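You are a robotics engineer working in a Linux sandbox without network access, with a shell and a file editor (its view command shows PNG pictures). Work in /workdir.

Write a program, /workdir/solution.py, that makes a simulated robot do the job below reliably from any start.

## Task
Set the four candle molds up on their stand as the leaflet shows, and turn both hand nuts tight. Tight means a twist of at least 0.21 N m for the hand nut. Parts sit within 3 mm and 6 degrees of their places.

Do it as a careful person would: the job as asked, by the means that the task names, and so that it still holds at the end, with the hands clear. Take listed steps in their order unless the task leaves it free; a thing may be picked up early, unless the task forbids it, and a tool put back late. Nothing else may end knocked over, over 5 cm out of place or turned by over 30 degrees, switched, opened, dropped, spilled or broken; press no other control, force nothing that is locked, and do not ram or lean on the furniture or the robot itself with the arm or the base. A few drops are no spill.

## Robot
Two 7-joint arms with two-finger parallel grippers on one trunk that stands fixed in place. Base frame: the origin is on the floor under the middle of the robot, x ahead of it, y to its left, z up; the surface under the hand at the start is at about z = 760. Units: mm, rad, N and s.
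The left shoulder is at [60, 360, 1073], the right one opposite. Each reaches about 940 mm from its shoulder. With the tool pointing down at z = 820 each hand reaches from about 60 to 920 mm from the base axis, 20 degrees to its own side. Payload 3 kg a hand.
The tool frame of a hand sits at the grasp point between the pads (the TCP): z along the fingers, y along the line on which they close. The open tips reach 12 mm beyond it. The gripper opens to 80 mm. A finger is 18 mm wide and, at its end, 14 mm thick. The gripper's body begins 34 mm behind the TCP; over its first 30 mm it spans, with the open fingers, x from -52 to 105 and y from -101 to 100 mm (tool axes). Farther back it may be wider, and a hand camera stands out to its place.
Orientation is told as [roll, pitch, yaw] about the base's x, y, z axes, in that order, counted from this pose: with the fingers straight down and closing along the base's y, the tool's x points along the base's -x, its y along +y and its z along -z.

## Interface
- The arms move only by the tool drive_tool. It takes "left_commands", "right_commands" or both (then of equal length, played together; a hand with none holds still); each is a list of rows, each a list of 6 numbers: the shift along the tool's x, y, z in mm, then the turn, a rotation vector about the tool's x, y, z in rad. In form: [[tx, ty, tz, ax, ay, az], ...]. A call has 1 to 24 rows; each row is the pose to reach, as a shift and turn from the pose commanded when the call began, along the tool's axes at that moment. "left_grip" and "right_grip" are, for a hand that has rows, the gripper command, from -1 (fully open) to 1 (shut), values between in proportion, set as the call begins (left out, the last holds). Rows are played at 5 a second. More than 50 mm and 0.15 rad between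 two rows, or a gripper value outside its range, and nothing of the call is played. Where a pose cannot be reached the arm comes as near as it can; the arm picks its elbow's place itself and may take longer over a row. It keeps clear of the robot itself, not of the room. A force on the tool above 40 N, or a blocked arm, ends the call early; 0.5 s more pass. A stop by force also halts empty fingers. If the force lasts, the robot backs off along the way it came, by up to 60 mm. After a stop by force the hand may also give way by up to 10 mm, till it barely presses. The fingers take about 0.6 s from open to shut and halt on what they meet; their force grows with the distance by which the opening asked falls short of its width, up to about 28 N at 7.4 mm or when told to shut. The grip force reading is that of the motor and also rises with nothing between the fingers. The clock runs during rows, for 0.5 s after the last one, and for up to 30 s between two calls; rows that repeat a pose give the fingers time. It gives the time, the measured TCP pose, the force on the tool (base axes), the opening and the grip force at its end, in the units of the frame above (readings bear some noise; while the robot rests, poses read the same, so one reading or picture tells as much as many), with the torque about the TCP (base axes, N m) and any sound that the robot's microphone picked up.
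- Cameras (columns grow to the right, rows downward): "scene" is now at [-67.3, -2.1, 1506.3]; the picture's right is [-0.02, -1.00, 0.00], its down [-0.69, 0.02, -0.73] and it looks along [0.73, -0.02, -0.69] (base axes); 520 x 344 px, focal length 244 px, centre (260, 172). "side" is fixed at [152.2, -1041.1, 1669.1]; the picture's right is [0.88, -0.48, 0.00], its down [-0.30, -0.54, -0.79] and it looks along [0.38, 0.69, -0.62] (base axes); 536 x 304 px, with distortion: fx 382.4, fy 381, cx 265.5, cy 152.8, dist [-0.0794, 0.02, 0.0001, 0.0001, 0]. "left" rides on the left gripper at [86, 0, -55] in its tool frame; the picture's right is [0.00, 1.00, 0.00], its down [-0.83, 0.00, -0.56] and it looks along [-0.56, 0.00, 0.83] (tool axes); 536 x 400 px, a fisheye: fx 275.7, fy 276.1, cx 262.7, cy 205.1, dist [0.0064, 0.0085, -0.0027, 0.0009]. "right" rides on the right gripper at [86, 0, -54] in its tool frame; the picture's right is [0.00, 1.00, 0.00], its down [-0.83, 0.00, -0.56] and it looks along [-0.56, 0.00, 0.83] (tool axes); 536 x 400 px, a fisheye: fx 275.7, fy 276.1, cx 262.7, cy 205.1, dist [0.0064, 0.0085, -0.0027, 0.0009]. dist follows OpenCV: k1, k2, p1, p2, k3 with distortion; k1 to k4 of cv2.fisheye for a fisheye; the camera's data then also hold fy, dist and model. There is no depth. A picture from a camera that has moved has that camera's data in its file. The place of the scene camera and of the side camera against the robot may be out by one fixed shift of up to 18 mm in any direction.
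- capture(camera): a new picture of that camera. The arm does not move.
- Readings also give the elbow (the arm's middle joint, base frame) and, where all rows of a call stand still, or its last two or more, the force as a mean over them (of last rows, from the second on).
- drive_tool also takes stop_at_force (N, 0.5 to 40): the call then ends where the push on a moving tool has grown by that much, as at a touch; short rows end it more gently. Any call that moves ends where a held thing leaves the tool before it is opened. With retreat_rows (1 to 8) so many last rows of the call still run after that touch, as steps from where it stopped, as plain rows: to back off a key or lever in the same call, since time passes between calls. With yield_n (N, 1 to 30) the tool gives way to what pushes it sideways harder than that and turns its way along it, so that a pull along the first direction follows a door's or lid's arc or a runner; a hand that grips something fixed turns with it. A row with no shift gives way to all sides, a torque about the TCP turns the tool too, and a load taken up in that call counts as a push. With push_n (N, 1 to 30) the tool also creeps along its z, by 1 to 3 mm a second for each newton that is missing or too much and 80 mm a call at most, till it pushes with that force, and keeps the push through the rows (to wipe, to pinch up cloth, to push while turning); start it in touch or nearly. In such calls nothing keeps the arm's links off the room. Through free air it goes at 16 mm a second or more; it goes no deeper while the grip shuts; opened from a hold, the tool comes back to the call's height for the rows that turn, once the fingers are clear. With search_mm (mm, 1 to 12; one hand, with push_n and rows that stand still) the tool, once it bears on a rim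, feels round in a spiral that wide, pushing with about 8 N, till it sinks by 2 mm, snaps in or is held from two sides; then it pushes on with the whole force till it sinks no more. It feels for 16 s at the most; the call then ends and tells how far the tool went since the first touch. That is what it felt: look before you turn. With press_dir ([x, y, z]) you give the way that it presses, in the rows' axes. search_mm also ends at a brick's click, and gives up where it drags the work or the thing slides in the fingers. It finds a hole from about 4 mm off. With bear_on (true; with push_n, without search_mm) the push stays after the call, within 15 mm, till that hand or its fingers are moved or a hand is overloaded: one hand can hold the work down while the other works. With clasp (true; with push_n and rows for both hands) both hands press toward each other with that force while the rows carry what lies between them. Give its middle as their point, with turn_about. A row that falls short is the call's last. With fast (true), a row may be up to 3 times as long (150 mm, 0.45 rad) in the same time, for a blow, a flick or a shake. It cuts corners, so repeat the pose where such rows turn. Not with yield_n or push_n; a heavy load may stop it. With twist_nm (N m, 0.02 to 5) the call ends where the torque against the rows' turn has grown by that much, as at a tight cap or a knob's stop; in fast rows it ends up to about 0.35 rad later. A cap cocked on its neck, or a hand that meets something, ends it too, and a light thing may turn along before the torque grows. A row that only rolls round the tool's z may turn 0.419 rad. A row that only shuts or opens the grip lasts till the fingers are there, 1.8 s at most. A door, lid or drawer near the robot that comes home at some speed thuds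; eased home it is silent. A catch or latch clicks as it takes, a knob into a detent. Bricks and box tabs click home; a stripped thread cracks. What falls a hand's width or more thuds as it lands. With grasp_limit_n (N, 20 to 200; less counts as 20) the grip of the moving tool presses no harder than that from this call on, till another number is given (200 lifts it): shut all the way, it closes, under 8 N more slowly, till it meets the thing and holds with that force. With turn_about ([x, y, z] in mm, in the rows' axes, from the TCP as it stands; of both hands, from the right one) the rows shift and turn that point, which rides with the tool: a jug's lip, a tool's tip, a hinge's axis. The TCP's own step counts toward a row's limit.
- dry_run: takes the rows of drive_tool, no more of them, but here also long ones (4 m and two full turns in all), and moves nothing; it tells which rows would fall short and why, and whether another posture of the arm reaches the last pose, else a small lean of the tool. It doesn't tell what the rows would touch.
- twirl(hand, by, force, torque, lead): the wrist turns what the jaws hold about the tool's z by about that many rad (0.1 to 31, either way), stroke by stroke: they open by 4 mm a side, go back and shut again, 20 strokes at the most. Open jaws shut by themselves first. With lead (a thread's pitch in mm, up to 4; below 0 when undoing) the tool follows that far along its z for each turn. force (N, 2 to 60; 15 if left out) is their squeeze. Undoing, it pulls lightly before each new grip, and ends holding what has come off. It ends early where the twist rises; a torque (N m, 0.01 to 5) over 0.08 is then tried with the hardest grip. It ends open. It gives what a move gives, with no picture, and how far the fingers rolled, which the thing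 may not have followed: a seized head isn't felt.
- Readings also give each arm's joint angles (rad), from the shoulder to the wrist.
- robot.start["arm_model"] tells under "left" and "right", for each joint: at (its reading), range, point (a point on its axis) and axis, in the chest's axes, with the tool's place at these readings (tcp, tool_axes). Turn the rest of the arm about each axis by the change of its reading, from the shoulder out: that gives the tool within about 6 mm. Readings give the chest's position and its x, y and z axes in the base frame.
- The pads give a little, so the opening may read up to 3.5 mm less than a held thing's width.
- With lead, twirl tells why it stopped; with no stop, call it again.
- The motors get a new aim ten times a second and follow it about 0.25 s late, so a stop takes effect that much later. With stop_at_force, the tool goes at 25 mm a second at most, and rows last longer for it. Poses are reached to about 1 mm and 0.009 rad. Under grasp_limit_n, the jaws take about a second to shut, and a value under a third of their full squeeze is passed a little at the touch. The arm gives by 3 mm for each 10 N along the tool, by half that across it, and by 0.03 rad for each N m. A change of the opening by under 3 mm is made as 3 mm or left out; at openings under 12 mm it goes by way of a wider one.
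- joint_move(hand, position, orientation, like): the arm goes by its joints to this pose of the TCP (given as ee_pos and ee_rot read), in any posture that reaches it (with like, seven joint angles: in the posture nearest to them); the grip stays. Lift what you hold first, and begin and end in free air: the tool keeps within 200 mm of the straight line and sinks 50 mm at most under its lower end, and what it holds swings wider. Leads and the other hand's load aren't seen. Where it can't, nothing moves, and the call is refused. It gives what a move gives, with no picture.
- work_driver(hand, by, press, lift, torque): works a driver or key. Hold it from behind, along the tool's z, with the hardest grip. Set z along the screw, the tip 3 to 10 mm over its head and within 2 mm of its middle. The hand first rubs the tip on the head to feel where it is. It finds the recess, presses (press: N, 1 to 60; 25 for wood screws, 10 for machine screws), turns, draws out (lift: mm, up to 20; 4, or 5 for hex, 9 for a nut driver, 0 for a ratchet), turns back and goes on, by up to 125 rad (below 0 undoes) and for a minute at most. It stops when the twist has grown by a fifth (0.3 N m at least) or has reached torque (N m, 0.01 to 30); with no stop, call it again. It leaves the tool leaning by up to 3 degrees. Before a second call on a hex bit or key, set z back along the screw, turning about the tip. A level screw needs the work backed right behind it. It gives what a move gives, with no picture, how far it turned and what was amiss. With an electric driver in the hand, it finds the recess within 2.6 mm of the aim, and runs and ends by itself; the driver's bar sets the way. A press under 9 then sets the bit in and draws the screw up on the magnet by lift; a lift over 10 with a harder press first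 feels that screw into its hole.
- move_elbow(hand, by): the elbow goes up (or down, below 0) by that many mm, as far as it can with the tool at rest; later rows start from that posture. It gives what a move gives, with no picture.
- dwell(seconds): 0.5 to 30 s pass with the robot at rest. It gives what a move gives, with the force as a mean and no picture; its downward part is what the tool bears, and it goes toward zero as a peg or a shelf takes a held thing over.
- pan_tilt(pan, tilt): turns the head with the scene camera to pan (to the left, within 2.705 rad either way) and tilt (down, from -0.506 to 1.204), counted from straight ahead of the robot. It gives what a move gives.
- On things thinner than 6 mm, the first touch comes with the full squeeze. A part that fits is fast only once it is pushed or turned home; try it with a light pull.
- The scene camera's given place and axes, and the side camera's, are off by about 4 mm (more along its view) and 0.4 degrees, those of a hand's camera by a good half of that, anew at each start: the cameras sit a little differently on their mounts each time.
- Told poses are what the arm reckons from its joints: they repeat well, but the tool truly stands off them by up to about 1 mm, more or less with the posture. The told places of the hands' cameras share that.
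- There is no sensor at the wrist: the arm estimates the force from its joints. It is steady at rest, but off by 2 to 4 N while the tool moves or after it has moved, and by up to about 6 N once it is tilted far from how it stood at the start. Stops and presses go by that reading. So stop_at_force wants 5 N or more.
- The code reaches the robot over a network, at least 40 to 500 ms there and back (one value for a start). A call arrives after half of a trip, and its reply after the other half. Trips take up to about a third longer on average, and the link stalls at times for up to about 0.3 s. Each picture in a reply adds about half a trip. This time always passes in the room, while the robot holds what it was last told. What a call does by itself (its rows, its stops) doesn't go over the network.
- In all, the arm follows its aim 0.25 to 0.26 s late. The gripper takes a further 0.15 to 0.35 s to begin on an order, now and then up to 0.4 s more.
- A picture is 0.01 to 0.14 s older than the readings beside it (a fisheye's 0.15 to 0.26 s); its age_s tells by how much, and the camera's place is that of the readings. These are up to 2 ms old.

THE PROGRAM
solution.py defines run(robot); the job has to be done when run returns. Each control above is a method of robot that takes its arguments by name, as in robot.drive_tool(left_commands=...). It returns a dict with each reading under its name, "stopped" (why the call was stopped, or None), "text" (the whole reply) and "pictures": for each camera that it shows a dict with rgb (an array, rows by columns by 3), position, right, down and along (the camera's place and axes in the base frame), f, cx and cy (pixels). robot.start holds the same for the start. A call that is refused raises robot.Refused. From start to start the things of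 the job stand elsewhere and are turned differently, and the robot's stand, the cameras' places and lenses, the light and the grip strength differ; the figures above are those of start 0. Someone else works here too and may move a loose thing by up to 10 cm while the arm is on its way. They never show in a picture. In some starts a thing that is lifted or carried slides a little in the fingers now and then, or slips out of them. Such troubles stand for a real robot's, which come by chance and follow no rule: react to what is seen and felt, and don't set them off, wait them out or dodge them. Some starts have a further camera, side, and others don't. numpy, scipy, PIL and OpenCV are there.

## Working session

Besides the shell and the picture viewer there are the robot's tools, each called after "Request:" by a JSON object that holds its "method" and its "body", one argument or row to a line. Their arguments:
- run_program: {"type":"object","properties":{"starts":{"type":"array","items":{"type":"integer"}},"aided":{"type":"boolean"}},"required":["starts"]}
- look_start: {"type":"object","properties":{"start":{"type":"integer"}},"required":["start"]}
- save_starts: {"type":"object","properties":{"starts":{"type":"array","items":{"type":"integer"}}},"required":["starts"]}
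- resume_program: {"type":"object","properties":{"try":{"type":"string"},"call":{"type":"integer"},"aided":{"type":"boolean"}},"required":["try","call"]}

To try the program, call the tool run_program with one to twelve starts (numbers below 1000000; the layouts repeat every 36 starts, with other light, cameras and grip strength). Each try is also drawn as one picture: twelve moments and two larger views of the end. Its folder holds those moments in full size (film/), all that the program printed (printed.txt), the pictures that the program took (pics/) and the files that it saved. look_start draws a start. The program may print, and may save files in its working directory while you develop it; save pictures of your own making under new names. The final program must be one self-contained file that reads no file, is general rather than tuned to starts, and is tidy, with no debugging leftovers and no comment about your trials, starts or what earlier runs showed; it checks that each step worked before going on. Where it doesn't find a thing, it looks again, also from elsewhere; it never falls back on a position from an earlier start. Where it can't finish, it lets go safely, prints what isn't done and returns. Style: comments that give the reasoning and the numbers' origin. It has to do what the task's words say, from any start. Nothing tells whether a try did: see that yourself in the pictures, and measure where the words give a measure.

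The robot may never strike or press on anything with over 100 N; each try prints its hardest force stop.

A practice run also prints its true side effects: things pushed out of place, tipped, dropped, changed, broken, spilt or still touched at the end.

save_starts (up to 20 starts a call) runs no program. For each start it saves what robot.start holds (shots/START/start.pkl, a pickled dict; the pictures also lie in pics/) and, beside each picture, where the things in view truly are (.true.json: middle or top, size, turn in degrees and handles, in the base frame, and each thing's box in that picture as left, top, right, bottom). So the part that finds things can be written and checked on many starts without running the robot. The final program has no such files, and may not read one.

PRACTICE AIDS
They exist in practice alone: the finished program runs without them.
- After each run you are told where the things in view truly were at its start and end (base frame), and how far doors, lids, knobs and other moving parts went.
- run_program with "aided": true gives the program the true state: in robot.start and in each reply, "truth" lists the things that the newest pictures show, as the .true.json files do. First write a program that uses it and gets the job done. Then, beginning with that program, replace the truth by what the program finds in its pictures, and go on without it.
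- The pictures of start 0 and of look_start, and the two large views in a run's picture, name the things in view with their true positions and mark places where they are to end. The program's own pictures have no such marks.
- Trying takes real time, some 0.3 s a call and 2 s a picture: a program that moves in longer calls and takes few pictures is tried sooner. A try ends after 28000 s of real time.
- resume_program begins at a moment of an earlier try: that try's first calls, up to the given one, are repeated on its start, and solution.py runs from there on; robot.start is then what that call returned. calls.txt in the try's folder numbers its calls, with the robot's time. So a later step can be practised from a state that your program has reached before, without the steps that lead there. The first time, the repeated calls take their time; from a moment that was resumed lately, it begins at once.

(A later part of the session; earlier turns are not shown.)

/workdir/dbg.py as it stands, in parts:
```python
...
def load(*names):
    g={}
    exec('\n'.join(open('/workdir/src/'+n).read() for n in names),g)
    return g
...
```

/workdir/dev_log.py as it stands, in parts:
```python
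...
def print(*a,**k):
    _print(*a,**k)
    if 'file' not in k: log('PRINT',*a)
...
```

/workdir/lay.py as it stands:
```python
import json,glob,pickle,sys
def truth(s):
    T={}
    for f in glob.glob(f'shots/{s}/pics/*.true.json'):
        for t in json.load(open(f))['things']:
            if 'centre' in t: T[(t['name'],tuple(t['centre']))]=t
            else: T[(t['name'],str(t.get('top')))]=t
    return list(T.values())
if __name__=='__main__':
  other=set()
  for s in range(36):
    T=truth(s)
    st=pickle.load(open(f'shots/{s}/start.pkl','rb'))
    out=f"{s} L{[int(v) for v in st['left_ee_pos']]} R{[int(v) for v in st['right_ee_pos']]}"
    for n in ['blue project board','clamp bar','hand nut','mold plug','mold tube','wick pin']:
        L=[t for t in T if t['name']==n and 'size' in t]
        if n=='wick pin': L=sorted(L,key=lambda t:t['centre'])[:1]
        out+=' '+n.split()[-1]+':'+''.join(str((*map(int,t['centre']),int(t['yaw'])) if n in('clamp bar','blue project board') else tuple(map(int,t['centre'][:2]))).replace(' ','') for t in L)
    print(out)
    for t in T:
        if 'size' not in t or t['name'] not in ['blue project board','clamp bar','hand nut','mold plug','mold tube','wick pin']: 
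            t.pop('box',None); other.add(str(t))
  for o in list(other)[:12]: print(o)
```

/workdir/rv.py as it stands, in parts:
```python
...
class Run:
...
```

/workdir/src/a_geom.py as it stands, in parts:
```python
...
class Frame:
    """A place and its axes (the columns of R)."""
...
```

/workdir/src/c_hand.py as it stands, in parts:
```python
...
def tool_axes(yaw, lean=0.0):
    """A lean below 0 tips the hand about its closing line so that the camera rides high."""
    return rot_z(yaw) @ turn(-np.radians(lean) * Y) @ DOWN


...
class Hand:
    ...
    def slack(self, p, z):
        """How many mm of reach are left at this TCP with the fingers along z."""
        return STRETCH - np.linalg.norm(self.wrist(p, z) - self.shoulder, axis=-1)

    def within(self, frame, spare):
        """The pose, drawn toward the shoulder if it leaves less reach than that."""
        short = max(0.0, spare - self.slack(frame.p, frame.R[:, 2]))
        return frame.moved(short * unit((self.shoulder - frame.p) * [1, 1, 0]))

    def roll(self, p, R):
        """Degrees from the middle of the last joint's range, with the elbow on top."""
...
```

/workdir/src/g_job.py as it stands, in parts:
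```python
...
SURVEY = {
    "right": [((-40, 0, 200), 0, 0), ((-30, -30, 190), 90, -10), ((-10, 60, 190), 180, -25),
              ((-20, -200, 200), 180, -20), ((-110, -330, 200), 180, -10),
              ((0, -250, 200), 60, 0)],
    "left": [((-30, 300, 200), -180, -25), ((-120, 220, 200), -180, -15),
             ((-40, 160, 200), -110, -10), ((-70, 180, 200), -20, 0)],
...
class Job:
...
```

```bash
cd /workdir && cut -c1-900 runs/017_start71/log.txt | head -42
```

```text
[212 0s] MOVE tube left [867.6  84.2 812.7] -> 32.0 cost 26.1 yaw 110->170 lean -68
[212 0s]   DRY 15 {'stopped': None, 'text': 'every row is in reach', 'every row is in reach': '', 'truth': [{'name': 'mold plug', 'centre': [800.0, -243.0, 804.0], 'size': [40.0, 40.0, 25.0], 'yaw': 172.0, 'tilt': 0, 'foot_top_z': [792.0, 817.0]}, {'name': 'wick pin', 'centre': [801.0, -114.0, 857.0], 'size': [13.0, 13.0, 122.0], 'yaw': -109.0, 'tilt': 2, 'foot_top_z': [796.0, 918.0]}, {'name': 'mold tube', 'centre': [745.0, 195.0, 778.0], 'size': [37.0, 36.0, 80.0], 'yaw': 179.0, 'tilt': 90, 'foot_top_z': [754.0, 802.0]}, {'name': 'mold plug', 'centre': [800.0, -306.0, 804.0], 'size': [40.0, 40.0, 25.0], 'yaw': 125.0, 'tilt': 0, 'foot_top_z': [792.0, 817.0]}, {'name': 'wick pin', 'centre': [800.0, -306.0, 857.0], 'size': [13.0, 13.0, 122.0], 'yaw': -160.0, 'tilt': 0, 'foot_top_z': [796.0, 918.0]}, {'name': 'mold tube', 'centre': [874.0, 28.0, 812.0], 'size': [37.0, 36.0, 80.0], 'yaw': 4
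[213 442s]   moved [ 559.7 -429.8 1199.9] yaw 90 z [  -0.   -0. -100.] roll 53 slack 179 ['right_joint angles: [-0.332, -0.185, 0.175, 1.944, 0.03, 1.381, -1.733]', 'right_elbow: [84.9, -353.9, 1399.0]']
[213 442s]   DRY 15 {'stopped': None, 'text': 'left hand would fall short: row 14 (row 14: the arm is stretched; short by 28.0 mm and 6.021 rad; another posture of the arm reaches the last pose)', 'left hand would fall short': 'row 14 (row 14: the arm is stretched; short by 28.0 mm and 6.021 rad; another posture of the arm reaches the last pose)', 'truth': [{'name': 'mold plug', 'centre': [800.0, -243.0, 804.0], 'size': [40.0, 40.0, 25.0], 'yaw': 172.0, 'tilt': 0, 'foot_top_z': [792.0, 817.0]}, {'name': 'wick pin', 'centre': [801.0, -114.0, 857.0], 'size': [13.0, 13.0, 122.0], 'yaw': -109.0, 'tilt': 2, 'foot_top_z': [796.0, 918.0]}, {'name': 'mold tube', 'centre': [745.0, 195.0, 778.0], 'size': [37.0, 36.0, 80.0], 'yaw': 179.0, 'tilt': 90, 'foot_top_z': [754.0, 802.0]}, {'name': 'mold plug', 'centre': [800.0, -306.0, 804.0], 'size': [40.0, 40.0, 25.0], 'yaw': 125.0, 'tilt': 0, 'foot_top_
[215 450s]   moved [865.8  87.1 971.1] yaw 110 z [ 32. -87. -38.] roll 122 slack 46 ['left_joint angles: [-0.026, 0.972, 0.382, 1.154, 1.145, 0.766, 1.25]', 'left_elbow: [364.9, 337.0, 1188.0]']
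[217 452s]    follow tube [868.3  85.6 772.8] 0.99/143 err [-0.7 -0.4  0.8] tilt 0.0/0
[217 452s]   DRY 4 {'stopped': None, 'text': 'every row is in reach', 'every row is in reach': '', 'truth': [{'name': 'mold plug', 'centre': [800.0, -243.0, 804.0], 'size': [40.0, 40.0, 25.0], 'yaw': 172.0, 'tilt': 0, 'foot_top_z': [792.0, 817.0]}, {'name': 'wick pin', 'centre': [801.0, -114.0, 857.0], 'size': [13.0, 13.0, 122.0], 'yaw': -109.0, 'tilt': 2, 'foot_top_z': [796.0, 918.0]}, {'name': 'mold tube', 'centre': [745.0, 195.0, 778.0], 'size': [37.0, 36.0, 80.0], 'yaw': 179.0, 'tilt': 90, 'foot_top_z': [754.0, 802.0]}, {'name': 'mold plug', 'centre': [800.0, -306.0, 804.0], 'size': [40.0, 40.0, 25.0], 'yaw': 125.0, 'tilt': 0, 'foot_top_z': [792.0, 817.0]}, {'name': 'wick pin', 'centre': [800.0, -306.0, 857.0], 'size': [13.0, 13.0, 122.0], 'yaw': -160.0, 'tilt': 0, 'foot_top_z': [796.0, 918.0]}, {'name': 'mold tube', 'centre': [874.0, 28.0, 812.0], 'size': [37.0, 36.0, 80.0], 'yaw': 
[218 455s]   moved [867.3  89.2 886.8] yaw 110 z [ 32. -87. -39.] roll 117 slack 35 ['left_joint angles: [-0.017, 1.133, 0.389, 1.068, 1.154, 0.754, 1.166]', 'left_elbow: [378.9, 333.9, 1137.8]']
[219 455s]    follow tube [868.2  85.8 773. ] 0.96/142 err [-0.8 -0.2  1. ] tilt 0.0/0
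[220 458s]    feel 10 False off [0.5 0.4 0.1] gap 47.9 
[221 458s]    follow tube [868.2  85.9 772.8] 0.85/142 err [-0.8 -0.1  0.8] tilt 0.0/0
[222 460s]   DRY 1 {'stopped': None, 'text': 'every row is in reach', 'every row is in reach': '', 'truth': [{'name': 'mold plug', 'centre': [800.0, -243.0, 804.0], 'size': [40.0, 40.0, 25.0], 'yaw': 172.0, 'tilt': 0, 'foot_top_z': [792.0, 817.0]}, {'name': 'wick pin', 'centre': [801.0, -114.0, 857.0], 'size': [13.0, 13.0, 122.0], 'yaw': -109.0, 'tilt': 2, 'foot_top_z': [796.0, 918.0]}, {'name': 'mold tube', 'centre': [745.0, 195.0, 778.0], 'size': [37.0, 36.0, 80.0], 'yaw': 179.0, 'tilt': 90, 'foot_top_z': [754.0, 802.0]}, {'name': 'mold plug', 'centre': [800.0, -306.0, 804.0], 'size': [40.0, 40.0, 25.0], 'yaw': 125.0, 'tilt': 0, 'foot_top_z': [792.0, 817.0]}, {'name': 'wick pin', 'centre': [800.0, -306.0, 857.0], 'size': [13.0, 13.0, 122.0], 'yaw': -160.0, 'tilt': 0, 'foot_top_z': [796.0, 918.0]}, {'name': 'mold tube', 'centre': [874.0, 28.0, 812.0], 'size': [37.0, 36.0, 80.0], 'yaw': 
[223 462s]   moved [866.8  88.3 882.5] yaw 110 z [ 32. -87. -39.] roll 117 slack 35 ['left_joint angles: [-0.019, 1.141, 0.394, 1.065, 1.154, 0.749, 1.161]', 'left_elbow: [380.0, 334.0, 1134.9]']
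[223 462s]   DRY 23 {'stopped': None, 'text': 'left hand would fall short: row 7, 8, 9, 10, 11, 12, 13, 14, 15, 16, 17, 18, 19, 20, 21, 22, 23 (row 7: the arm is stretched; short by 35.0 mm and 0.192 rad; another posture of the arm reaches the last pose)', 'left hand would fall short': 'row 7, 8, 9, 10, 11, 12, 13, 14, 15, 16, 17, 18, 19, 20, 21, 22, 23 (row 7: the arm is stretched; short by 35.0 mm and 0.192 rad; another posture of the arm reaches the last pose)', 'truth': [{'name': 'mold plug', 'centre': [800.0, -243.0, 804.0], 'size': [40.0, 40.0, 25.0], 'yaw': 172.0, 'tilt': 0, 'foot_top_z': [792.0, 817.0]}, {'name': 'wick pin', 'centre': [801.0, -114.0, 857.0], 'size': [13.0, 13.0, 122.0], 'yaw': -109.0, 'tilt': 2, 'foot_top_z': [796.0, 918.0]}, {'name': 'mold tube', 'centre': [745.0, 195.0, 778.0], 'size': [37.0, 36.0, 80.0], 'yaw': 179.0, 'tilt': 90, 'foot_top_z': [754.0, 802.0]},
[226 468s]   STUCK from [867.1  88.8 882.3] yaw 110 z [ 32. -87. -38.] roll 117 slack 34 at [ 725.4   87.  1019. ] yaw 51 z [-58. -72. -39.] roll 123 slack -6 goals ['[ 867.1   88.8 1019.3] yaw 110 z [ 32. -87. -38.] roll 126 slack 45', '[ 797.5 -177.9 1019.2] yaw 170 z [ 91. -16. -38.] roll -53 slack 21'] ['time: 468.1', 'left_ee_pos: [725.4, 86.7, 1018.4]', 'left_ee_rot: [0.007, 1.174, 0.899]', 'left_contact_force: [-0.4, 0.6, 0.5]', 'left_mean force: [-0.37, 0.53, 0.48]', 'left_torque: [0.0, 0.18, 0.02]', 'left_finger_gap: 36.0', 'left_gripper_force: 25.7', 'left_joint angles: [-0.106, 1.388, 1.052, 0.45, 0.105, 1.918, 1.367]', 'left_elbow: [384.0, 323.1, 1090.0]', "left joints allow a turn about the tool's z of: [5.061, -0.698]"]
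[226 468s] PRINT Trying again: the left arm did not get to its goal: None
[226 468s]   DRY 11 {'stopped': None, 'text': 'left hand would fall short: row 1, 2, 3, 4, 5, 6, 7, 8, 9 (row 1: the arm is stretched; short by 5.0 mm and 0.07 rad; another posture of the arm reaches the last pose)', 'left hand would fall short': 'row 1, 2, 3, 4, 5, 6, 7, 8, 9 (row 1: the arm is stretched; short by 5.0 mm and 0.07 rad; another posture of the arm reaches the last pose)', 'truth': [{'name': 'mold plug', 'centre': [800.0, -243.0, 804.0], 'size': [40.0, 40.0, 25.0], 'yaw': 172.0, 'tilt': 0, 'foot_top_z': [792.0, 817.0]}, {'name': 'wick pin', 'centre': [801.0, -114.0, 857.0], 'size': [13.0, 13.0, 122.0], 'yaw': -109.0, 'tilt': 2, 'foot_top_z': [796.0, 918.0]}, {'name': 'mold tube', 'centre': [745.0, 195.0, 778.0], 'size': [37.0, 36.0, 80.0], 'yaw': 179.0, 'tilt': 90, 'foot_top_z': [754.0, 802.0]}, {'name': 'mold plug', 'centre': [800.0, -306.0, 804.0], 'size': [40.0, 40.0, 25
[227 469s]   STUCK from [ 725.4   87.  1019. ] yaw 51 z [-58. -72. -39.] roll 123 slack -6 at [ 717.9   83.3 1019.7] yaw 49 z [-59. -68. -42.] roll 119 slack -4 goals ['[ 678.2  -28.9 1040. ] yaw -0 z [-17.   0. -98.] roll 76 slack 15'] ['time: 469.4', 'left_ee_pos: [717.9, 83.0, 1019.1]', 'left_ee_rot: [0.0, 1.133, 0.857]', 'left_contact_force: [0.4, 0.4, 0.8]', 'left_torque: [-0.02, 0.13, 0.06]', 'left_finger_gap: 36.0', 'left_gripper_force: 26.2', 'left_joint angles: [-0.038, 1.414, 1.079, 0.326, 0.03, 1.99, 1.358]', 'left_elbow: [380.8, 300.2, 1083.7]', 'left hand out of reach, approached as far as the arm can: row 1 (row 1: the arm is stretched; short by 5.0 mm and 0.07 rad)', "left joints allow a turn about the tool's z of: [5.061, -0.698]"]
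[227 469s] PRINT Looking again: the left arm did not get to its goal: None
[227 469s]   DRY 1 {'stopped': None, 'text': 'every row is in reach', 'every row is in reach': '', 'truth': [{'name': 'mold plug', 'centre': [800.0, -243.0, 804.0], 'size': [40.0, 40.0, 25.0], 'yaw': 172.0, 'tilt': 0, 'foot_top_z': [792.0, 817.0]}, {'name': 'wick pin', 'centre': [801.0, -114.0, 857.0], 'size': [13.0, 13.0, 122.0], 'yaw': -109.0, 'tilt': 2, 'foot_top_z': [796.0, 918.0]}, {'name': 'mold tube', 'centre': [745.0, 195.0, 778.0], 'size': [37.0, 36.0, 80.0], 'yaw': 179.0, 'tilt': 90, 'foot_top_z': [754.0, 802.0]}, {'name': 'mold plug', 'centre': [800.0, -306.0, 804.0], 'size': [40.0, 40.0, 25.0], 'yaw': 125.0, 'tilt': 0, 'foot_top_z': [792.0, 817.0]}, {'name': 'wick pin', 'centre': [800.0, -306.0, 857.0], 'size': [13.0, 13.0, 122.0], 'yaw': -160.0, 'tilt': 0, 'foot_top_z': [796.0, 918.0]}, {'name': 'mold tube', 'centre': [874.0, 28.0, 812.0], 'size': [37.0, 36.0, 80.0], 'yaw': 
[228 471s]   moved [ 712.    86.  1020.5] yaw 49 z [-59. -68. -42.] roll 115 slack 2 ['left_joint angles: [0.038, 1.456, 1.072, 0.161, 0.028, 2.066, 1.361]', 'left_elbow: [375.0, 275.0, 1070.0]']
[228 471s]   DRY 13 {'stopped': None, 'text': 'every row is in reach', 'every row is in reach': '', 'truth': [{'name': 'mold plug', 'centre': [800.0, -243.0, 804.0], 'size': [40.0, 40.0, 25.0], 'yaw': 172.0, 'tilt': 0, 'foot_top_z': [792.0, 817.0]}, {'name': 'wick pin', 'centre': [801.0, -114.0, 857.0], 'size': [13.0, 13.0, 122.0], 'yaw': -109.0, 'tilt': 2, 'foot_top_z': [796.0, 918.0]}, {'name': 'mold tube', 'centre': [745.0, 195.0, 778.0], 'size': [37.0, 36.0, 80.0], 'yaw': 179.0, 'tilt': 90, 'foot_top_z': [754.0, 802.0]}, {'name': 'mold plug', 'centre': [800.0, -306.0, 804.0], 'size': [40.0, 40.0, 25.0], 'yaw': 125.0,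 'tilt': 0, 'foot_top_z': [792.0, 817.0]}, {'name': 'wick pin', 'centre': [800.0, -306.0, 857.0], 'size': [13.0, 13.0, 122.0], 'yaw': -160.0, 'tilt': 0, 'foot_top_z': [796.0, 918.0]}, {'name': 'mold tube', 'centre': [874.0, 28.0, 812.0], 'size': [37.0, 36.0, 80.0], 'yaw':
[230 479s]   moved [633.3  81.1 876.1] yaw -110 z [ 32.  87. -38.] roll -1 slack 103 ['left_joint angles: [0.791, 0.833, -0.075, 1.52, -0.991, 1.522, -0.738]', 'left_elbow: [267.9, 159.0, 1225.0]']
[231 481s]    feel 5 True off [0.4 1.4 2.7] gap 36.0 stopped in row 7 (left hand): the force on the tool changed 
[232 483s]   DRY 1 {'stopped': None, 'text': 'every row is in reach', 'every row is in reach': '', 'truth': [{'name': 'mold plug', 'centre': [800.0, -243.0, 804.0], 'size': [40.0, 40.0, 25.0], 'yaw': 172.0, 'tilt': 0, 'foot_top_z': [792.0, 817.0]}, {'name': 'wick pin', 'centre': [801.0, -114.0, 857.0], 'size': [13.0, 13.0, 122.0], 'yaw': -109.0, 'tilt': 2, 'foot_top_z': [796.0, 918.0]}, {'name': 'mold tube', 'centre': [745.0, 195.0, 778.0], 'size': [37.0, 36.0, 80.0], 'yaw': 179.0, 'tilt': 90, 'foot_top_z': [754.0, 802.0]}, {'name': 'mold plug', 'centre': [800.0, -306.0, 804.0], 'size': [40.0, 40.0, 25.0], 'yaw': 125.0, 'tilt': 0, 'foot_top_z': [792.0, 817.0]}, {'name': 'wick pin', 'centre': [800.0, -306.0, 857.0], 'size': [13.0, 13.0, 122.0], 'yaw': -160.0, 'tilt': 0, 'foot_top_z': [796.0, 918.0]}, {'name': 'mold tube', 'centre': [874.0, 28.0, 812.0], 'size': [37.0, 36.0, 80.0], 'yaw': 
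[233 485s]   moved [633.   81.2 891.5] yaw -110 z [ 32.  87. -37.] roll -2 slack 106 ['left_joint angles: [0.794, 0.803, -0.077, 1.531, -0.991, 1.534, -0.754]', 'left_elbow: [264.2, 162.2, 1233.0]']
[233 485s]   DRY 12 {'stopped': None, 'text': 'every row is in reach', 'every row is in reach': '', 'truth': [{'name': 'mold plug', 'centre': [800.0, -243.0, 804.0], 'size': [40.0, 40.0, 25.0], 'yaw': 172.0, 'tilt': 0, 'foot_top_z': [792.0, 817.0]}, {'name': 'wick pin', 'centre': [801.0, -114.0, 857.0], 'size': [13.0, 13.0, 122.0], 'yaw': -109.0, 'tilt': 2, 'foot_top_z': [796.0, 918.0]}, {'name': 'mold tube', 'centre': [745.0, 195.0, 778.0], 'size': [37.0, 36.0, 80.0], 'yaw': 179.0, 'tilt': 90, 'foot_top_z': [754.0, 802.0]}, {'name': 'mold plug', 'centre': [800.0, -306.0, 804.0], 'size': [40.0, 40.0, 25.0], 'yaw': 125.0, 'tilt': 0, 'foot_top_z': [792.0, 817.0]}, {'name': 'wick pin', 'centre': [800.0, -306.0, 857.0], 'size': [13.0, 13.0, 122.0], 'yaw': -160.0, 'tilt': 0, 'foot_top_z': [796.0, 918.0]}, {'name': 'mold tube', 'centre': [874.0, 28.0, 812.0], 'size': [37.0, 36.0, 80.0], 'yaw':
[234 489s]   moved [ 659.9  328.  1200.1] yaw -90 z [   0.   -0. -100.] roll -42 slack 102 ['left_joint angles: [0.213, 0.126, -0.173, 1.583, 0.026, 1.433, -1.536]', 'left_elbow: [179.9, 349.0, 1376.1]']
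[234 489s] PRINT Not done: 3 tube(s) not in place, 1 bar(s) not in place, 2 nut(s) not in place, the nuts not tight
[234 489s] END cpu 4 elbow 352.8 [('pin', -96.0), ('pin', -32.0), ('pin', 32.0), ('pin', 96.0), ('plug', -96.0), ('plug', -32.0), ('plug', 32.0), ('plug', 96.0), ('tube', -32.0)]
```

```bash
cd /workdir && cut -c1-900 runs/018_start71/log.txt | head -30; cat runs/018_start71/calls.txt | tail -22
```

```text
[399 0s] PRINT Looking again: x
[399 0s]   DRY 3 {'stopped': None, 'text': 'every row is in reach', 'every row is in reach': '', 'truth': [{'name': 'mold plug', 'centre': [794.0, -236.0, 804.0], 'size': [40.0, 40.0, 25.0], 'yaw': 173.0, 'tilt': 0, 'foot_top_z': [792.0, 817.0]}, {'name': 'wick pin', 'centre': [794.0, -108.0, 857.0], 'size': [13.0, 13.0, 122.0], 'yaw': -108.0, 'tilt': 2, 'foot_top_z': [796.0, 918.0]}, {'name': 'mold tube', 'centre': [737.0, 202.0, 778.0], 'size': [37.0, 36.0, 80.0], 'yaw': -180.0, 'tilt': 90, 'foot_top_z': [753.0, 804.0]}, {'name': 'mold plug', 'centre': [795.0, -299.0, 804.0], 'size': [40.0, 40.0, 25.0], 'yaw': 125.0, 'tilt': 0, 'foot_top_z': [792.0, 817.0]}, {'name': 'wick pin', 'centre': [796.0, -301.0, 857.0], 'size': [13.0, 13.0, 122.0], 'yaw': -158.0, 'tilt': 3, 'foot_top_z': [796.0, 918.0]}, {'name': 'mold tube', 'centre': [813.0, 48.0, 790.0], 'size': [37.0, 36.0, 80.0], 'yaw': 7
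[400 804s]   stop drive_tool stopped in row 3 (left hand): the arm was blocked (forearm on something outside); the commanded pose is now the measured one []
[400 804s]   STUCK from [744.  193.3 879.2] yaw 171 z [ 26.  -4. -97.] roll -129 slack 148 at [ 722.6   30.6 1157.4] yaw 161 z [ 57.  -7. -82.] roll -118 slack 122 goals ['[744.  193.3 953.7] yaw 171 z [ 26.  -4. -97.] roll -129 slack 145', '[744.  193.3 953.7] yaw 171 z [ 26.  -4. -97.] roll -129 slack 145'] ['time: 804.3', 'left_ee_pos: [722.5, 30.4, 1157.2]', 'left_ee_rot: [-0.164, 0.595, 2.726]', 'left_contact_force: [-0.2, -1.1, 1.7]', 'left_torque: [-0.08, 0.09, 0.02]', 'left_finger_gap: 79.5', 'left_gripper_force: 0.0', 'left_joint angles: [-0.541, 0.918, 1.539, 1.587, -1.428, 1.171, -2.368]', 'left_elbow: [318.9, 418.9, 1263.0]', "left joints allow a turn about the tool's z of: [1.222, -4.538]", 'the left forearm leant on something, up to 25 N', 'hardest press of base, trunk or arm so far: 45 N', 'stops so far: 7, the hardest at 73 N', 'stopped in row 3 (left hand): the arm was b
[400 804s]   DRY 2 {'stopped': None, 'text': 'every row is in reach', 'every row is in reach': '', 'truth': [{'name': 'mold plug', 'centre': [794.0, -236.0, 804.0], 'size': [40.0, 40.0, 25.0], 'yaw': 173.0, 'tilt': 0, 'foot_top_z': [792.0, 817.0]}, {'name': 'wick pin', 'centre': [794.0, -108.0, 857.0], 'size': [13.0, 13.0, 122.0], 'yaw': -108.0, 'tilt': 2, 'foot_top_z': [796.0, 918.0]}, {'name': 'mold tube', 'centre': [737.0, 202.0, 778.0], 'size': [37.0, 36.0, 80.0], 'yaw': -180.0, 'tilt': 90, 'foot_top_z': [753.0, 804.0]}, {'name': 'mold plug', 'centre': [795.0, -299.0, 804.0], 'size': [40.0, 40.0, 25.0], 'yaw': 125.0, 'tilt': 0, 'foot_top_z': [792.0, 817.0]}, {'name': 'wick pin', 'centre': [796.0, -301.0, 857.0], 'size': [13.0, 13.0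, 122.0], 'yaw': -158.0, 'tilt': 3, 'foot_top_z': [796.0, 918.0]}, {'name': 'mold tube', 'centre': [813.0, 48.0, 790.0], 'size': [37.0, 36.0, 80.0], 'yaw':
[401 806s]   stop drive_tool stopped in row 2 (left hand): the arm was blocked; the commanded pose is now the measured one []
[401 806s]   STUCK from [ 722.6   30.6 1157.4] yaw 161 z [ 57.  -7. -82.] roll -118 slack 122 at [ 721.    29.2 1157.3] yaw 161 z [ 57.  -7. -82.] roll -118 slack 123 goals ['[ 651.5   66.  1148.4] yaw 161 z [ 57.  -7. -82.] roll -115 slack 199'] ['time: 805.5', 'left_ee_pos: [720.9, 29.0, 1157.1]', 'left_ee_rot: [-0.164, 0.595, 2.725]', 'left_contact_force: [-0.2, -0.7, 2.3]', 'left_torque: [-0.15, 0.07, 0.04]', 'left_finger_gap: 79.5', 'left_gripper_force: 0.2', 'left_joint angles: [-0.541, 0.915, 1.538, 1.59, -1.426, 1.169, -2.367]', 'left_elbow: [318.9, 418.9, 1263.0]', "left joints allow a turn about the tool's z of: [1.222, -4.538]", 'the left forearm leant on something, up to 28 N', 'hardest press of base, trunk or arm so far: 45 N', 'stops so far: 8, the hardest at 73 N', 'stopped in row 2 (left hand): the arm was blocked; the commanded pose is now the measured one']
[401 806s] PRINT Looking again: the left arm did not get to its goal: stopped in row 2 (left hand): the arm was blocked; the commanded pose is now the measured one
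[401 806s]   DRY 1 {'stopped': None, 'text': 'every row is in reach', 'every row is in reach': '', 'truth': [{'name': 'mold plug', 'centre': [794.0, -236.0, 804.0], 'size': [40.0, 40.0, 25.0], 'yaw': 173.0, 'tilt': 0, 'foot_top_z': [792.0, 817.0]}, {'name': 'wick pin', 'centre': [794.0, -108.0, 857.0], 'size': [13.0, 13.0, 122.0], 'yaw': -108.0, 'tilt': 2, 'foot_top_z': [796.0, 918.0]}, {'name': 'mold tube', 'centre': [737.0, 202.0, 778.0], 'size': [37.0, 36.0, 80.0], 'yaw': -180.0, 'tilt': 90, 'foot_top_z': [753.0, 804.0]}, {'name': 'mold plug', 'centre': [795.0, -299.0, 804.0], 'size': [40.0, 40.0, 25.0], 'yaw': 125.0, 'tilt': 0, 'foot_top_z': [792.0, 817.0]}, {'name': 'wick pin', 'centre': [796.0, -301.0, 857.0], 'size': [13.0, 13.0, 122.0], 'yaw': -158.0, 'tilt': 3, 'foot_top_z': [796.0, 918.0]}, {'name': 'mold tube', 'centre': [813.0, 48.0, 790.0], 'size': [37.0, 36.0, 80.0], 'yaw':
[402 807s]   moved [ 721.    29.1 1157.4] yaw 161 z [ 57.  -7. -82.] roll -118 slack 123 ['left_joint angles: [-0.541, 0.916, 1.538, 1.59, -1.426, 1.169, -2.367]', 'left_elbow: [318.9, 418.9, 1263.0]']
[402 807s]   DRY 16 {'stopped': None, 'text': 'every row is in reach', 'every row is in reach': '', 'truth': [{'name': 'mold plug', 'centre': [794.0, -236.0, 804.0], 'size': [40.0, 40.0, 25.0], 'yaw': 173.0, 'tilt': 0, 'foot_top_z': [792.0, 817.0]}, {'name': 'wick pin', 'centre': [794.0, -108.0, 857.0], 'size': [13.0, 13.0, 122.0], 'yaw': -108.0, 'tilt': 2, 'foot_top_z': [796.0, 918.0]}, {'name': 'mold tube', 'centre': [737.0, 202.0, 778.0], 'size': [37.0, 36.0, 80.0], 'yaw': -180.0, 'tilt': 90, 'foot_top_z': [753.0, 804.0]}, {'name': 'mold plug', 'centre': [795.0, -299.0, 804.0], 'size': [40.0, 40.0, 25.0], 'yaw': 125.0, 'tilt': 0, 'foot_top_z': [792.0, 817.0]}, {'name': 'wick pin', 'centre':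 [796.0, -301.0, 857.0], 'size': [13.0, 13.0, 122.0], 'yaw': -158.0, 'tilt': 3, 'foot_top_z': [796.0, 918.0]}, {'name': 'mold tube', 'centre': [813.0, 48.0, 790.0], 'size': [37.0, 36.0, 80.0], 'yaw'
[403 808s]   stop drive_tool stopped in row 2 (left hand): the arm was blocked (forearm on something outside); the commanded pose is now the measured one []
[403 808s]   STUCK from [ 721.    29.2 1157.3] yaw 161 z [ 57.  -7. -82.] roll -118 slack 123 at [ 720.2   28.7 1156.5] yaw 162 z [ 57.  -7. -82.] roll -118 slack 123 goals ['[ 660.   328.1 1200. ] yaw -90 z [   0.    0. -100.] roll -42 slack 102'] ['time: 808.1', 'left_ee_pos: [720.1, 28.5, 1156.3]', 'left_ee_rot: [-0.162, 0.593, 2.731]', 'left_contact_force: [-0.3, -0.4, 1.9]', 'left_torque: [-0.11, 0.05, 0.0]', 'left_finger_gap: 79.5', 'left_gripper_force: 0.0', 'left_joint angles: [-0.541, 0.913, 1.538, 1.593, -1.426, 1.171, -2.36]', 'left_elbow: [318.0, 419.1, 1263.9]', "left joints allow a turn about the tool's z of: [1.222, -4.538]", 'the left forearm leant on something, up to 20 N', 'hardest press of base, trunk or arm so far: 45 N', 'stops so far: 9, the hardest at 73 N', 'stopped in row 2 (left hand): the arm was blocked (forearm on something outside); the commanded pose is now
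[403 808s] PRINT Looking again: the left arm did not get to its goal: stopped in row 2 (left hand): the arm was blocked (forearm on something outside); the commanded pose is now the measured one
[403 808s]   DRY 1 {'stopped': None, 'text': 'every row is in reach', 'every row is in reach': '', 'truth': [{'name': 'mold plug', 'centre': [794.0, -236.0, 804.0], 'size': [40.0, 40.0, 25.0], 'yaw': 173.0, 'tilt': 0, 'foot_top_z': [792.0, 817.0]}, {'name': 'wick pin', 'centre': [794.0, -108.0, 857.0], 'size': [13.0, 13.0, 122.0], 'yaw': -108.0, 'tilt': 2, 'foot_top_z': [796.0, 918.0]}, {'name': 'mold tube', 'centre': [737.0, 202.0, 778.0], 'size': [37.0, 36.0, 80.0], 'yaw': -180.0, 'tilt': 90, 'foot_top_z': [753.0, 804.0]}, {'name': 'mold plug', 'centre': [795.0, -299.0, 804.0], 'size': [40.0, 40.0, 25.0], 'yaw': 125.0, 'tilt': 0, 'foot_top_z': [792.0, 817.0]}, {'name': 'wick pin', 'centre': [796.0, -301.0, 857.0], 'size': [13.0, 13.0, 122.0], 'yaw': -158.0, 'tilt': 3, 'foot_top_z': [796.0, 918.0]}, {'name': 'mold tube', 'centre': [813.0, 48.0, 790.0], 'size': [37.0, 36.0, 80.0], 'yaw':
[404 810s]   moved [ 720.1   28.5 1156.3] yaw 162 z [ 57.  -7. -82.] roll -118 slack 123 ['left_joint angles: [-0.541, 0.913, 1.538, 1.593, -1.424, 1.171, -2.36]', 'left_elbow: [318.0, 419.1, 1263.9]']
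[404 810s]   DRY 16 {'stopped': None, 'text': 'every row is in reach', 'every row is in reach': '', 'truth': [{'name': 'mold plug', 'centre': [794.0, -236.0, 804.0], 'size': [40.0, 40.0, 25.0], 'yaw': 173.0, 'tilt': 0, 'foot_top_z': [792.0, 817.0]}, {'name': 'wick pin', 'centre': [794.0, -108.0, 857.0], 'size': [13.0, 13.0, 122.0], 'yaw': -108.0, 'tilt': 2, 'foot_top_z': [796.0, 918.0]}, {'name': 'mold tube', 'centre': [737.0, 202.0, 778.0], 'size': [37.0, 36.0, 80.0], 'yaw': -180.0, 'tilt': 90, 'foot_top_z': [753.0, 804.0]}, {'name': 'mold plug', 'centre': [795.0, -299.0, 804.0], 'size': [40.0, 40.0, 25.0], 'yaw': 125.0, 'tilt': 0, 'foot_top_z': [792.0, 817.0]}, {'name': 'wick pin', 'centre': [796.0, -301.0, 857.0], 'size': [13.0, 13.0, 122.0], 'yaw': -158.0, 'tilt': 3, 'foot_top_z': [796.0, 918.0]}, {'name': 'mold tube', 'centre': [813.0, 48.0, 790.0], 'size': [37.0, 36.0, 80.0], 'yaw'
[405 811s]   stop drive_tool stopped in row 2 (left hand): the arm was blocked; the commanded pose is now the measured one []
[405 811s]   STUCK from [ 720.2   28.7 1156.5] yaw 162 z [ 57.  -7. -82.] roll -118 slack 123 at [ 719.1   30.3 1155.3] yaw 163 z [ 56.  -6. -82.] roll -116 slack 123 goals ['[ 660.   328.1 1200. ] yaw -90 z [   0.    0. -100.] roll -42 slack 102'] ['time: 810.8', 'left_ee_pos: [719.0, 30.1, 1155.1]', 'left_ee_rot: [-0.157, 0.585, 2.752]', 'left_contact_force: [-0.6, -0.8, 2.0]', 'left_torque: [-0.11, 0.12, -0.1]', 'left_finger_gap: 79.5', 'left_gripper_force: 0.1', 'left_joint angles: [-0.541, 0.909, 1.536, 1.593, -1.417, 1.183, -2.346]', 'left_elbow: [317.9, 419.2, 1265.0]', "left joints allow a turn about the tool's z of: [1.222, -4.538]", 'the left forearm leant on something, up to 26 N', 'hardest press of base, trunk or arm so far: 45 N', 'stops so far: 10, the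 hardest at 73 N', 'stopped in row 2 (left hand): the arm was blocked; the commanded pose is now the measured one']
[405 811s] PRINT Looking again: the left arm did not get to its goal: stopped in row 2 (left hand): the arm was blocked; the commanded pose is now the measured one
[405 811s]   DRY 1 {'stopped': None, 'text': 'every row is in reach', 'every row is in reach': '', 'truth': [{'name': 'mold plug', 'centre': [794.0, -236.0, 804.0], 'size': [40.0, 40.0, 25.0], 'yaw': 173.0, 'tilt': 0, 'foot_top_z': [792.0, 817.0]}, {'name': 'wick pin', 'centre': [794.0, -108.0, 857.0], 'size': [13.0, 13.0, 122.0], 'yaw': -108.0, 'tilt': 2, 'foot_top_z': [796.0, 918.0]}, {'name': 'mold tube', 'centre': [737.0, 202.0, 778.0], 'size': [37.0, 36.0, 80.0], 'yaw': -180.0, 'tilt': 90, 'foot_top_z': [753.0, 804.0]}, {'name': 'mold plug', 'centre': [795.0, -299.0, 804.0], 'size': [40.0, 40.0, 25.0], 'yaw': 125.0, 'tilt': 0, 'foot_top_z': [792.0, 817.0]}, {'name': 'wick pin', 'centre': [796.0, -301.0, 857.0], 'size': [13.0, 13.0, 122.0], 'yaw': -158.0, 'tilt': 3, 'foot_top_z': [796.0, 918.0]}, {'name': 'mold tube', 'centre': [813.0, 48.0, 790.0], 'size': [37.0, 36.0, 80.0], 'yaw':
[406 812s]   moved [ 719.2   30.4 1155.4] yaw 163 z [ 56.  -6. -82.] roll -117 slack 123 ['left_joint angles: [-0.541, 0.909, 1.536, 1.592, -1.415, 1.183, -2.346]', 'left_elbow: [317.9, 419.2, 1265.0]']
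[406 812s]   DRY 16 {'stopped': None, 'text': 'every row is in reach', 'every row is in reach': '', 'truth': [{'name': 'mold plug', 'centre': [794.0, -236.0, 804.0], 'size': [40.0, 40.0, 25.0], 'yaw': 173.0, 'tilt': 0, 'foot_top_z': [792.0, 817.0]}, {'name': 'wick pin', 'centre': [794.0, -108.0, 857.0], 'size': [13.0, 13.0, 122.0], 'yaw': -108.0, 'tilt': 2, 'foot_top_z': [796.0, 918.0]}, {'name': 'mold tube', 'centre': [737.0, 202.0, 778.0], 'size': [37.0, 36.0, 80.0], 'yaw': -180.0, 'tilt': 90, 'foot_top_z': [753.0, 804.0]}, {'name': 'mold plug', 'centre': [795.0, -299.0, 804.0], 'size': [40.0, 40.0, 25.0], 'yaw': 125.0, 'tilt': 0, 'foot_top_z': [792.0, 817.0]}, {'name': 'wick pin', 'centre': [796.0, -301.0, 857.0], 'size': [13.0, 13.0, 122.0], 'yaw': -158.0, 'tilt': 3, 'foot_top_z': [796.0, 918.0]}, {'name': 'mold tube', 'centre': [813.0, 48.0, 790.0], 'size': [37.0, 36.0, 80.0], 'yaw'
[407 814s]   stop drive_tool stopped in row 2 (left hand): the arm was blocked (forearm on something outside); the commanded pose is now the measured one []
[407 814s]   STUCK from [ 719.1   30.3 1155.3] yaw 163 z [ 56.  -6. -82.] roll -116 slack 123 at [ 717.8   29.9 1153.7] yaw 163 z [ 56.  -6. -83.] roll -116 slack 123 goals ['[ 660.   328.1 1200. ] yaw -90 z [   0.    0. -100.] roll -42 slack 102'] ['time: 813.5', 'left_ee_pos: [717.7, 29.7, 1153.5]', 'left_ee_rot: [-0.155, 0.581, 2.759]', 'left_contact_force: [-0.4, 0.0, 1.9]', 'left_torque: [-0.06, 0.03, -0.05]', 'left_finger_gap: 79.5', 'left_gripper_force: 0.0', 'left_joint angles: [-0.541, 0.908, 1.534, 1.597, -1.414, 1.185, -2.337]', 'left_elbow: [316.8, 418.0, 1264.9]', "left joints allow a turn about the tool's z of: [1.222, -4.538]", 'the left forearm leant on something, up to 30 N', 'hardest press of base, trunk or arm so far: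 45 N', 'stops so far: 11, the hardest at 73 N', 'stopped in row 2 (left hand): the arm was blocked (forearm on something outside); the commanded pose is 
[407 814s] PRINT Looking again: the left arm did not get to its goal: stopped in row 2 (left hand): the arm was blocked (forearm on something outside); the commanded pose is now the measured one
[407 814s]   DRY 1 {'stopped': None, 'text': 'every row is in reach', 'every row is in reach': '', 'truth': [{'name': 'mold plug', 'centre': [794.0, -236.0, 804.0], 'size': [40.0, 40.0, 25.0], 'yaw': 173.0, 'tilt': 0, 'foot_top_z': [792.0, 817.0]}, {'name': 'wick pin', 'centre': [794.0, -108.0, 857.0], 'size': [13.0, 13.0, 122.0], 'yaw': -108.0, 'tilt': 2, 'foot_top_z': [796.0, 918.0]}, {'name': 'mold tube', 'centre': [737.0, 202.0, 778.0], 'size': [37.0, 36.0, 80.0], 'yaw': -180.0, 'tilt': 90, 'foot_top_z': [753.0, 804.0]}, {'name': 'mold plug', 'centre': [795.0, -299.0, 804.0], 'size': [40.0, 40.0, 25.0], 'yaw': 125.0, 'tilt': 0, 'foot_top_z': [792.0, 817.0]}, {'name': 'wick pin', 'centre': [796.0, -301.0, 857.0], 'size': [13.0, 13.0, 122.0], 'yaw': -158.0, 'tilt': 3, 'foot_top_z': [796.0, 918.0]}, {'name': 'mold tube', 'centre': [813.0, 48.0, 790.0], 'size': [37.0, 36.0, 80.0], 'yaw':
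[408 815s]   moved [ 717.9   30.  1153.7] yaw 163 z [ 56.  -6. -83.] roll -116 slack 123 ['left_joint angles: [-0.541, 0.906, 1.534, 1.595, -1.414, 1.183, -2.337]', 'left_elbow: [316.8, 418.0, 1264.9]']
[408 815s]   DRY 16 {'stopped': None, 'text': 'every row is in reach', 'every row is in reach': '', 'truth': [{'name': 'mold plug', 'centre': [794.0, -236.0, 804.0], 'size': [40.0, 40.0, 25.0], 'yaw': 173.0, 'tilt': 0, 'foot_top_z': [792.0, 817.0]}, {'name': 'wick pin', 'centre': [794.0, -108.0, 857.0], 'size': [13.0, 13.0, 122.0], 'yaw': -108.0, 'tilt': 2, 'foot_top_z': [796.0, 918.0]}, {'name': 'mold tube', 'centre': [737.0, 202.0, 778.0], 'size': [37.0, 36.0, 80.0], 'yaw': -180.0, 'tilt': 90, 'foot_top_z': [753.0, 804.0]}, {'name': 'mold plug', 'centre': [795.0, -299.0, 804.0], 'size': [40.0, 40.0, 25.0], 'yaw': 125.0, 'tilt': 0, 'foot_top_z': [792.0, 817.0]}, {'name': 'wick pin', 'centre': [796.0, -301.0, 857.0], 'size': [13.0, 13.0, 122.0], 'yaw': -158.0, 'tilt': 3, 'foot_top_z': [796.0, 918.0]}, {'name': 'mold tube', 'centre': [813.0, 48.0, 790.0], 'size': [37.0, 36.0, 80.0], 'yaw'
[409 817s]   stop drive_tool stopped in row 2 (left hand): the arm was blocked; the commanded pose is now the measured one []
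398 802.6 s drive_tool
399 802.8 s capture
400 803.1 s dry_run
401 804.3 s drive_tool
402 804.5 s dry_run
403 805.5 s drive_tool
404 805.6 s dry_run
405 807.0 s drive_tool
406 807.2 s dry_run
407 808.1 s drive_tool
408 808.3 s dry_run
409 809.6 s drive_tool
410 809.8 s dry_run
411 810.8 s drive_tool
412 811.0 s dry_run
413 812.4 s drive_tool
414 812.6 s dry_run
415 813.5 s drive_tool
416 813.8 s dry_run
417 815.1 s drive_tool
418 815.3 s dry_run
419 817.0 s drive_tool
```

View /workdir/runs/018_start71/film.png

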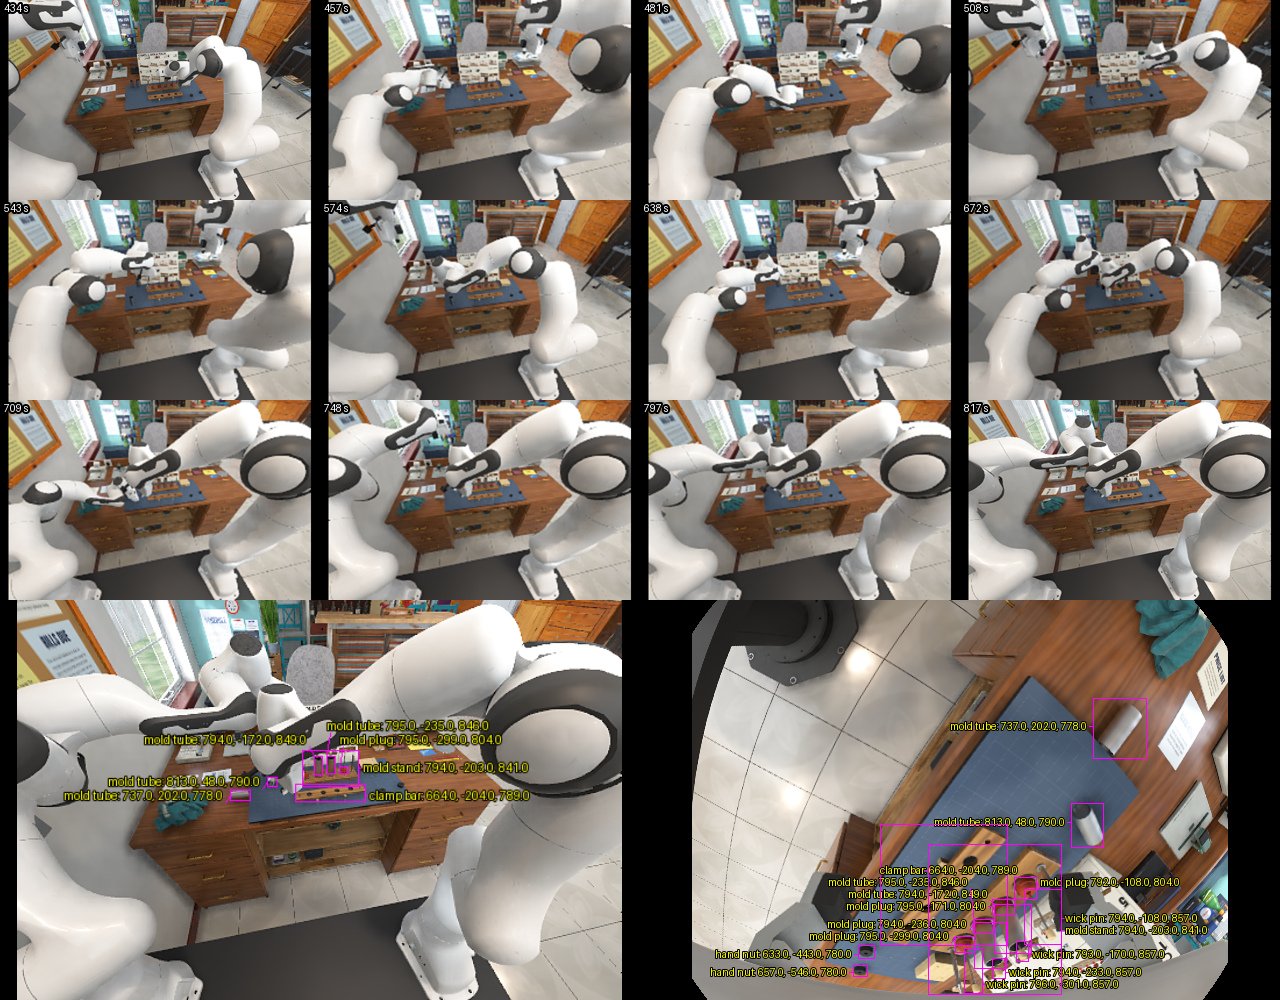

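```bash
cd /workdir && cat > t26.py <<'EOF'
from rv import *
import t8
j=Job(t8.Rob)
for off in(-50,0,100):
  c=np.array([800,-160+off,772.])
  for h in (j.right,j.left):
    out=''
    for sh,yaw,lean in SURVEY[h.side]:
        f=h.within(Frame(c+sh,tool_axes(yaw,lean)),15); out+=' %.0f/%.0f'%(h.roll(f.p,f.R),h.slack(f.p,f.R[:,2]))
    print(off,h.side,out)
r=Run('016_start71')
for m in r.meta:
    if m['call']>400 or 330<m['call']<345: f=Frame(*m['tool']); print(m['call'],m['side'],f.p,round(f.yaw),f.R[:,2].round(2))
EOF
python3 t26.py; python3 -c "
import pickle; s=pickle.load(open('/workdir/shots/0/start.pkl','rb')); 
for j in s['arm_model']['right']['joints'] if isinstance(s['arm_model']['right'],dict) and 'joints' in s['arm_model']['right'] else [s['arm_model']['right']]: print(j)" | cut -c1-900
```

```text
-50 right  -57/77 30/67 110/116 141/141 154/172 23/46
-50 left  -103/114 -98/128 -31/15 55/18
0 right  -61/65 27/55 105/100 135/143 149/185 19/51
0 left  -108/131 -102/152 -34/15 52/42
100 right  -68/31 21/21 99/57 124/136 138/198 11/51
100 left  -119/157 -111/192 -40/45 45/81
332 right [ 679.8 -170.8 1040.7] 0 [-0.2 -0.  -1. ]
335 right [ 759.1 -211.3  972.3] 0 [-0.  0. -1.]
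337 right [ 769.4 -242.   963. ] 90 [ 0.  -0.2 -1. ]
339 right [ 789.  -152.4  963.6] -180 [ 0.4 -0.  -0.9]
341 right [ 779.5 -411.5  971.8] -180 [ 0.3  0.  -0.9]
343 right [ 688.8 -541.8  972.8] -180 [ 0.2 -0.  -1. ]
404 right [ 679.8 -170.5 1040.9] 0 [-0.2  0.  -1. ]
407 right [ 759.6 -211.2  972.6] 0 [-0. -0. -1.]
409 right [ 769.6 -241.7  962.8] 90 [-0.  -0.2 -1. ]
411 right [ 789.2 -151.9  963.8] 180 [ 0.4  0.  -0.9]
413 right [ 778.6 -412.4  971.7] -180 [ 0.3  0.  -0.9]
{'at': [0.08849, 0.03403, -0.00785, 1.95163, 0.0, 1.15576, 0.08151], 'range': [[-2.86234, 2.86234], [-1.72788, 1.72788], [-2.86234, 2.86234], [0.10472, 3.03687], [-2.86234, 2.86234], [-0.57596, 3.12414], [-3.64774, 2.07694]], 'point': [[60.0, -360.0, 0.0], [60.0, -360.0, 0.0], [70.7, -359.1, 315.8], [152.9, -352.4, 313.0], [536.3, -321.5, 233.7], [536.3, -321.5, 233.7], [624.1, -314.4, 126.8]], 'axis': [[0.0, 0.0, 1.0], [-0.0883, 0.9961, 0.0], [0.0339, 0.003, 0.9994], [-0.0805, 0.9968, -0.0003], [0.9122, 0.0736, -0.4031], [-0.0805, 0.9968, -0.0003], [0.0002, -0.0003, -1.0]], 'slides': [False, False, False, False, False, False, False], 'tcp': [624.1, -314.4, 26.8], 'tool_axes': [[-1.0, 0.0009, -0.0002], [0.0009, 1.0, -0.0003], [0.0002, -0.0003, -1.0]]}
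```

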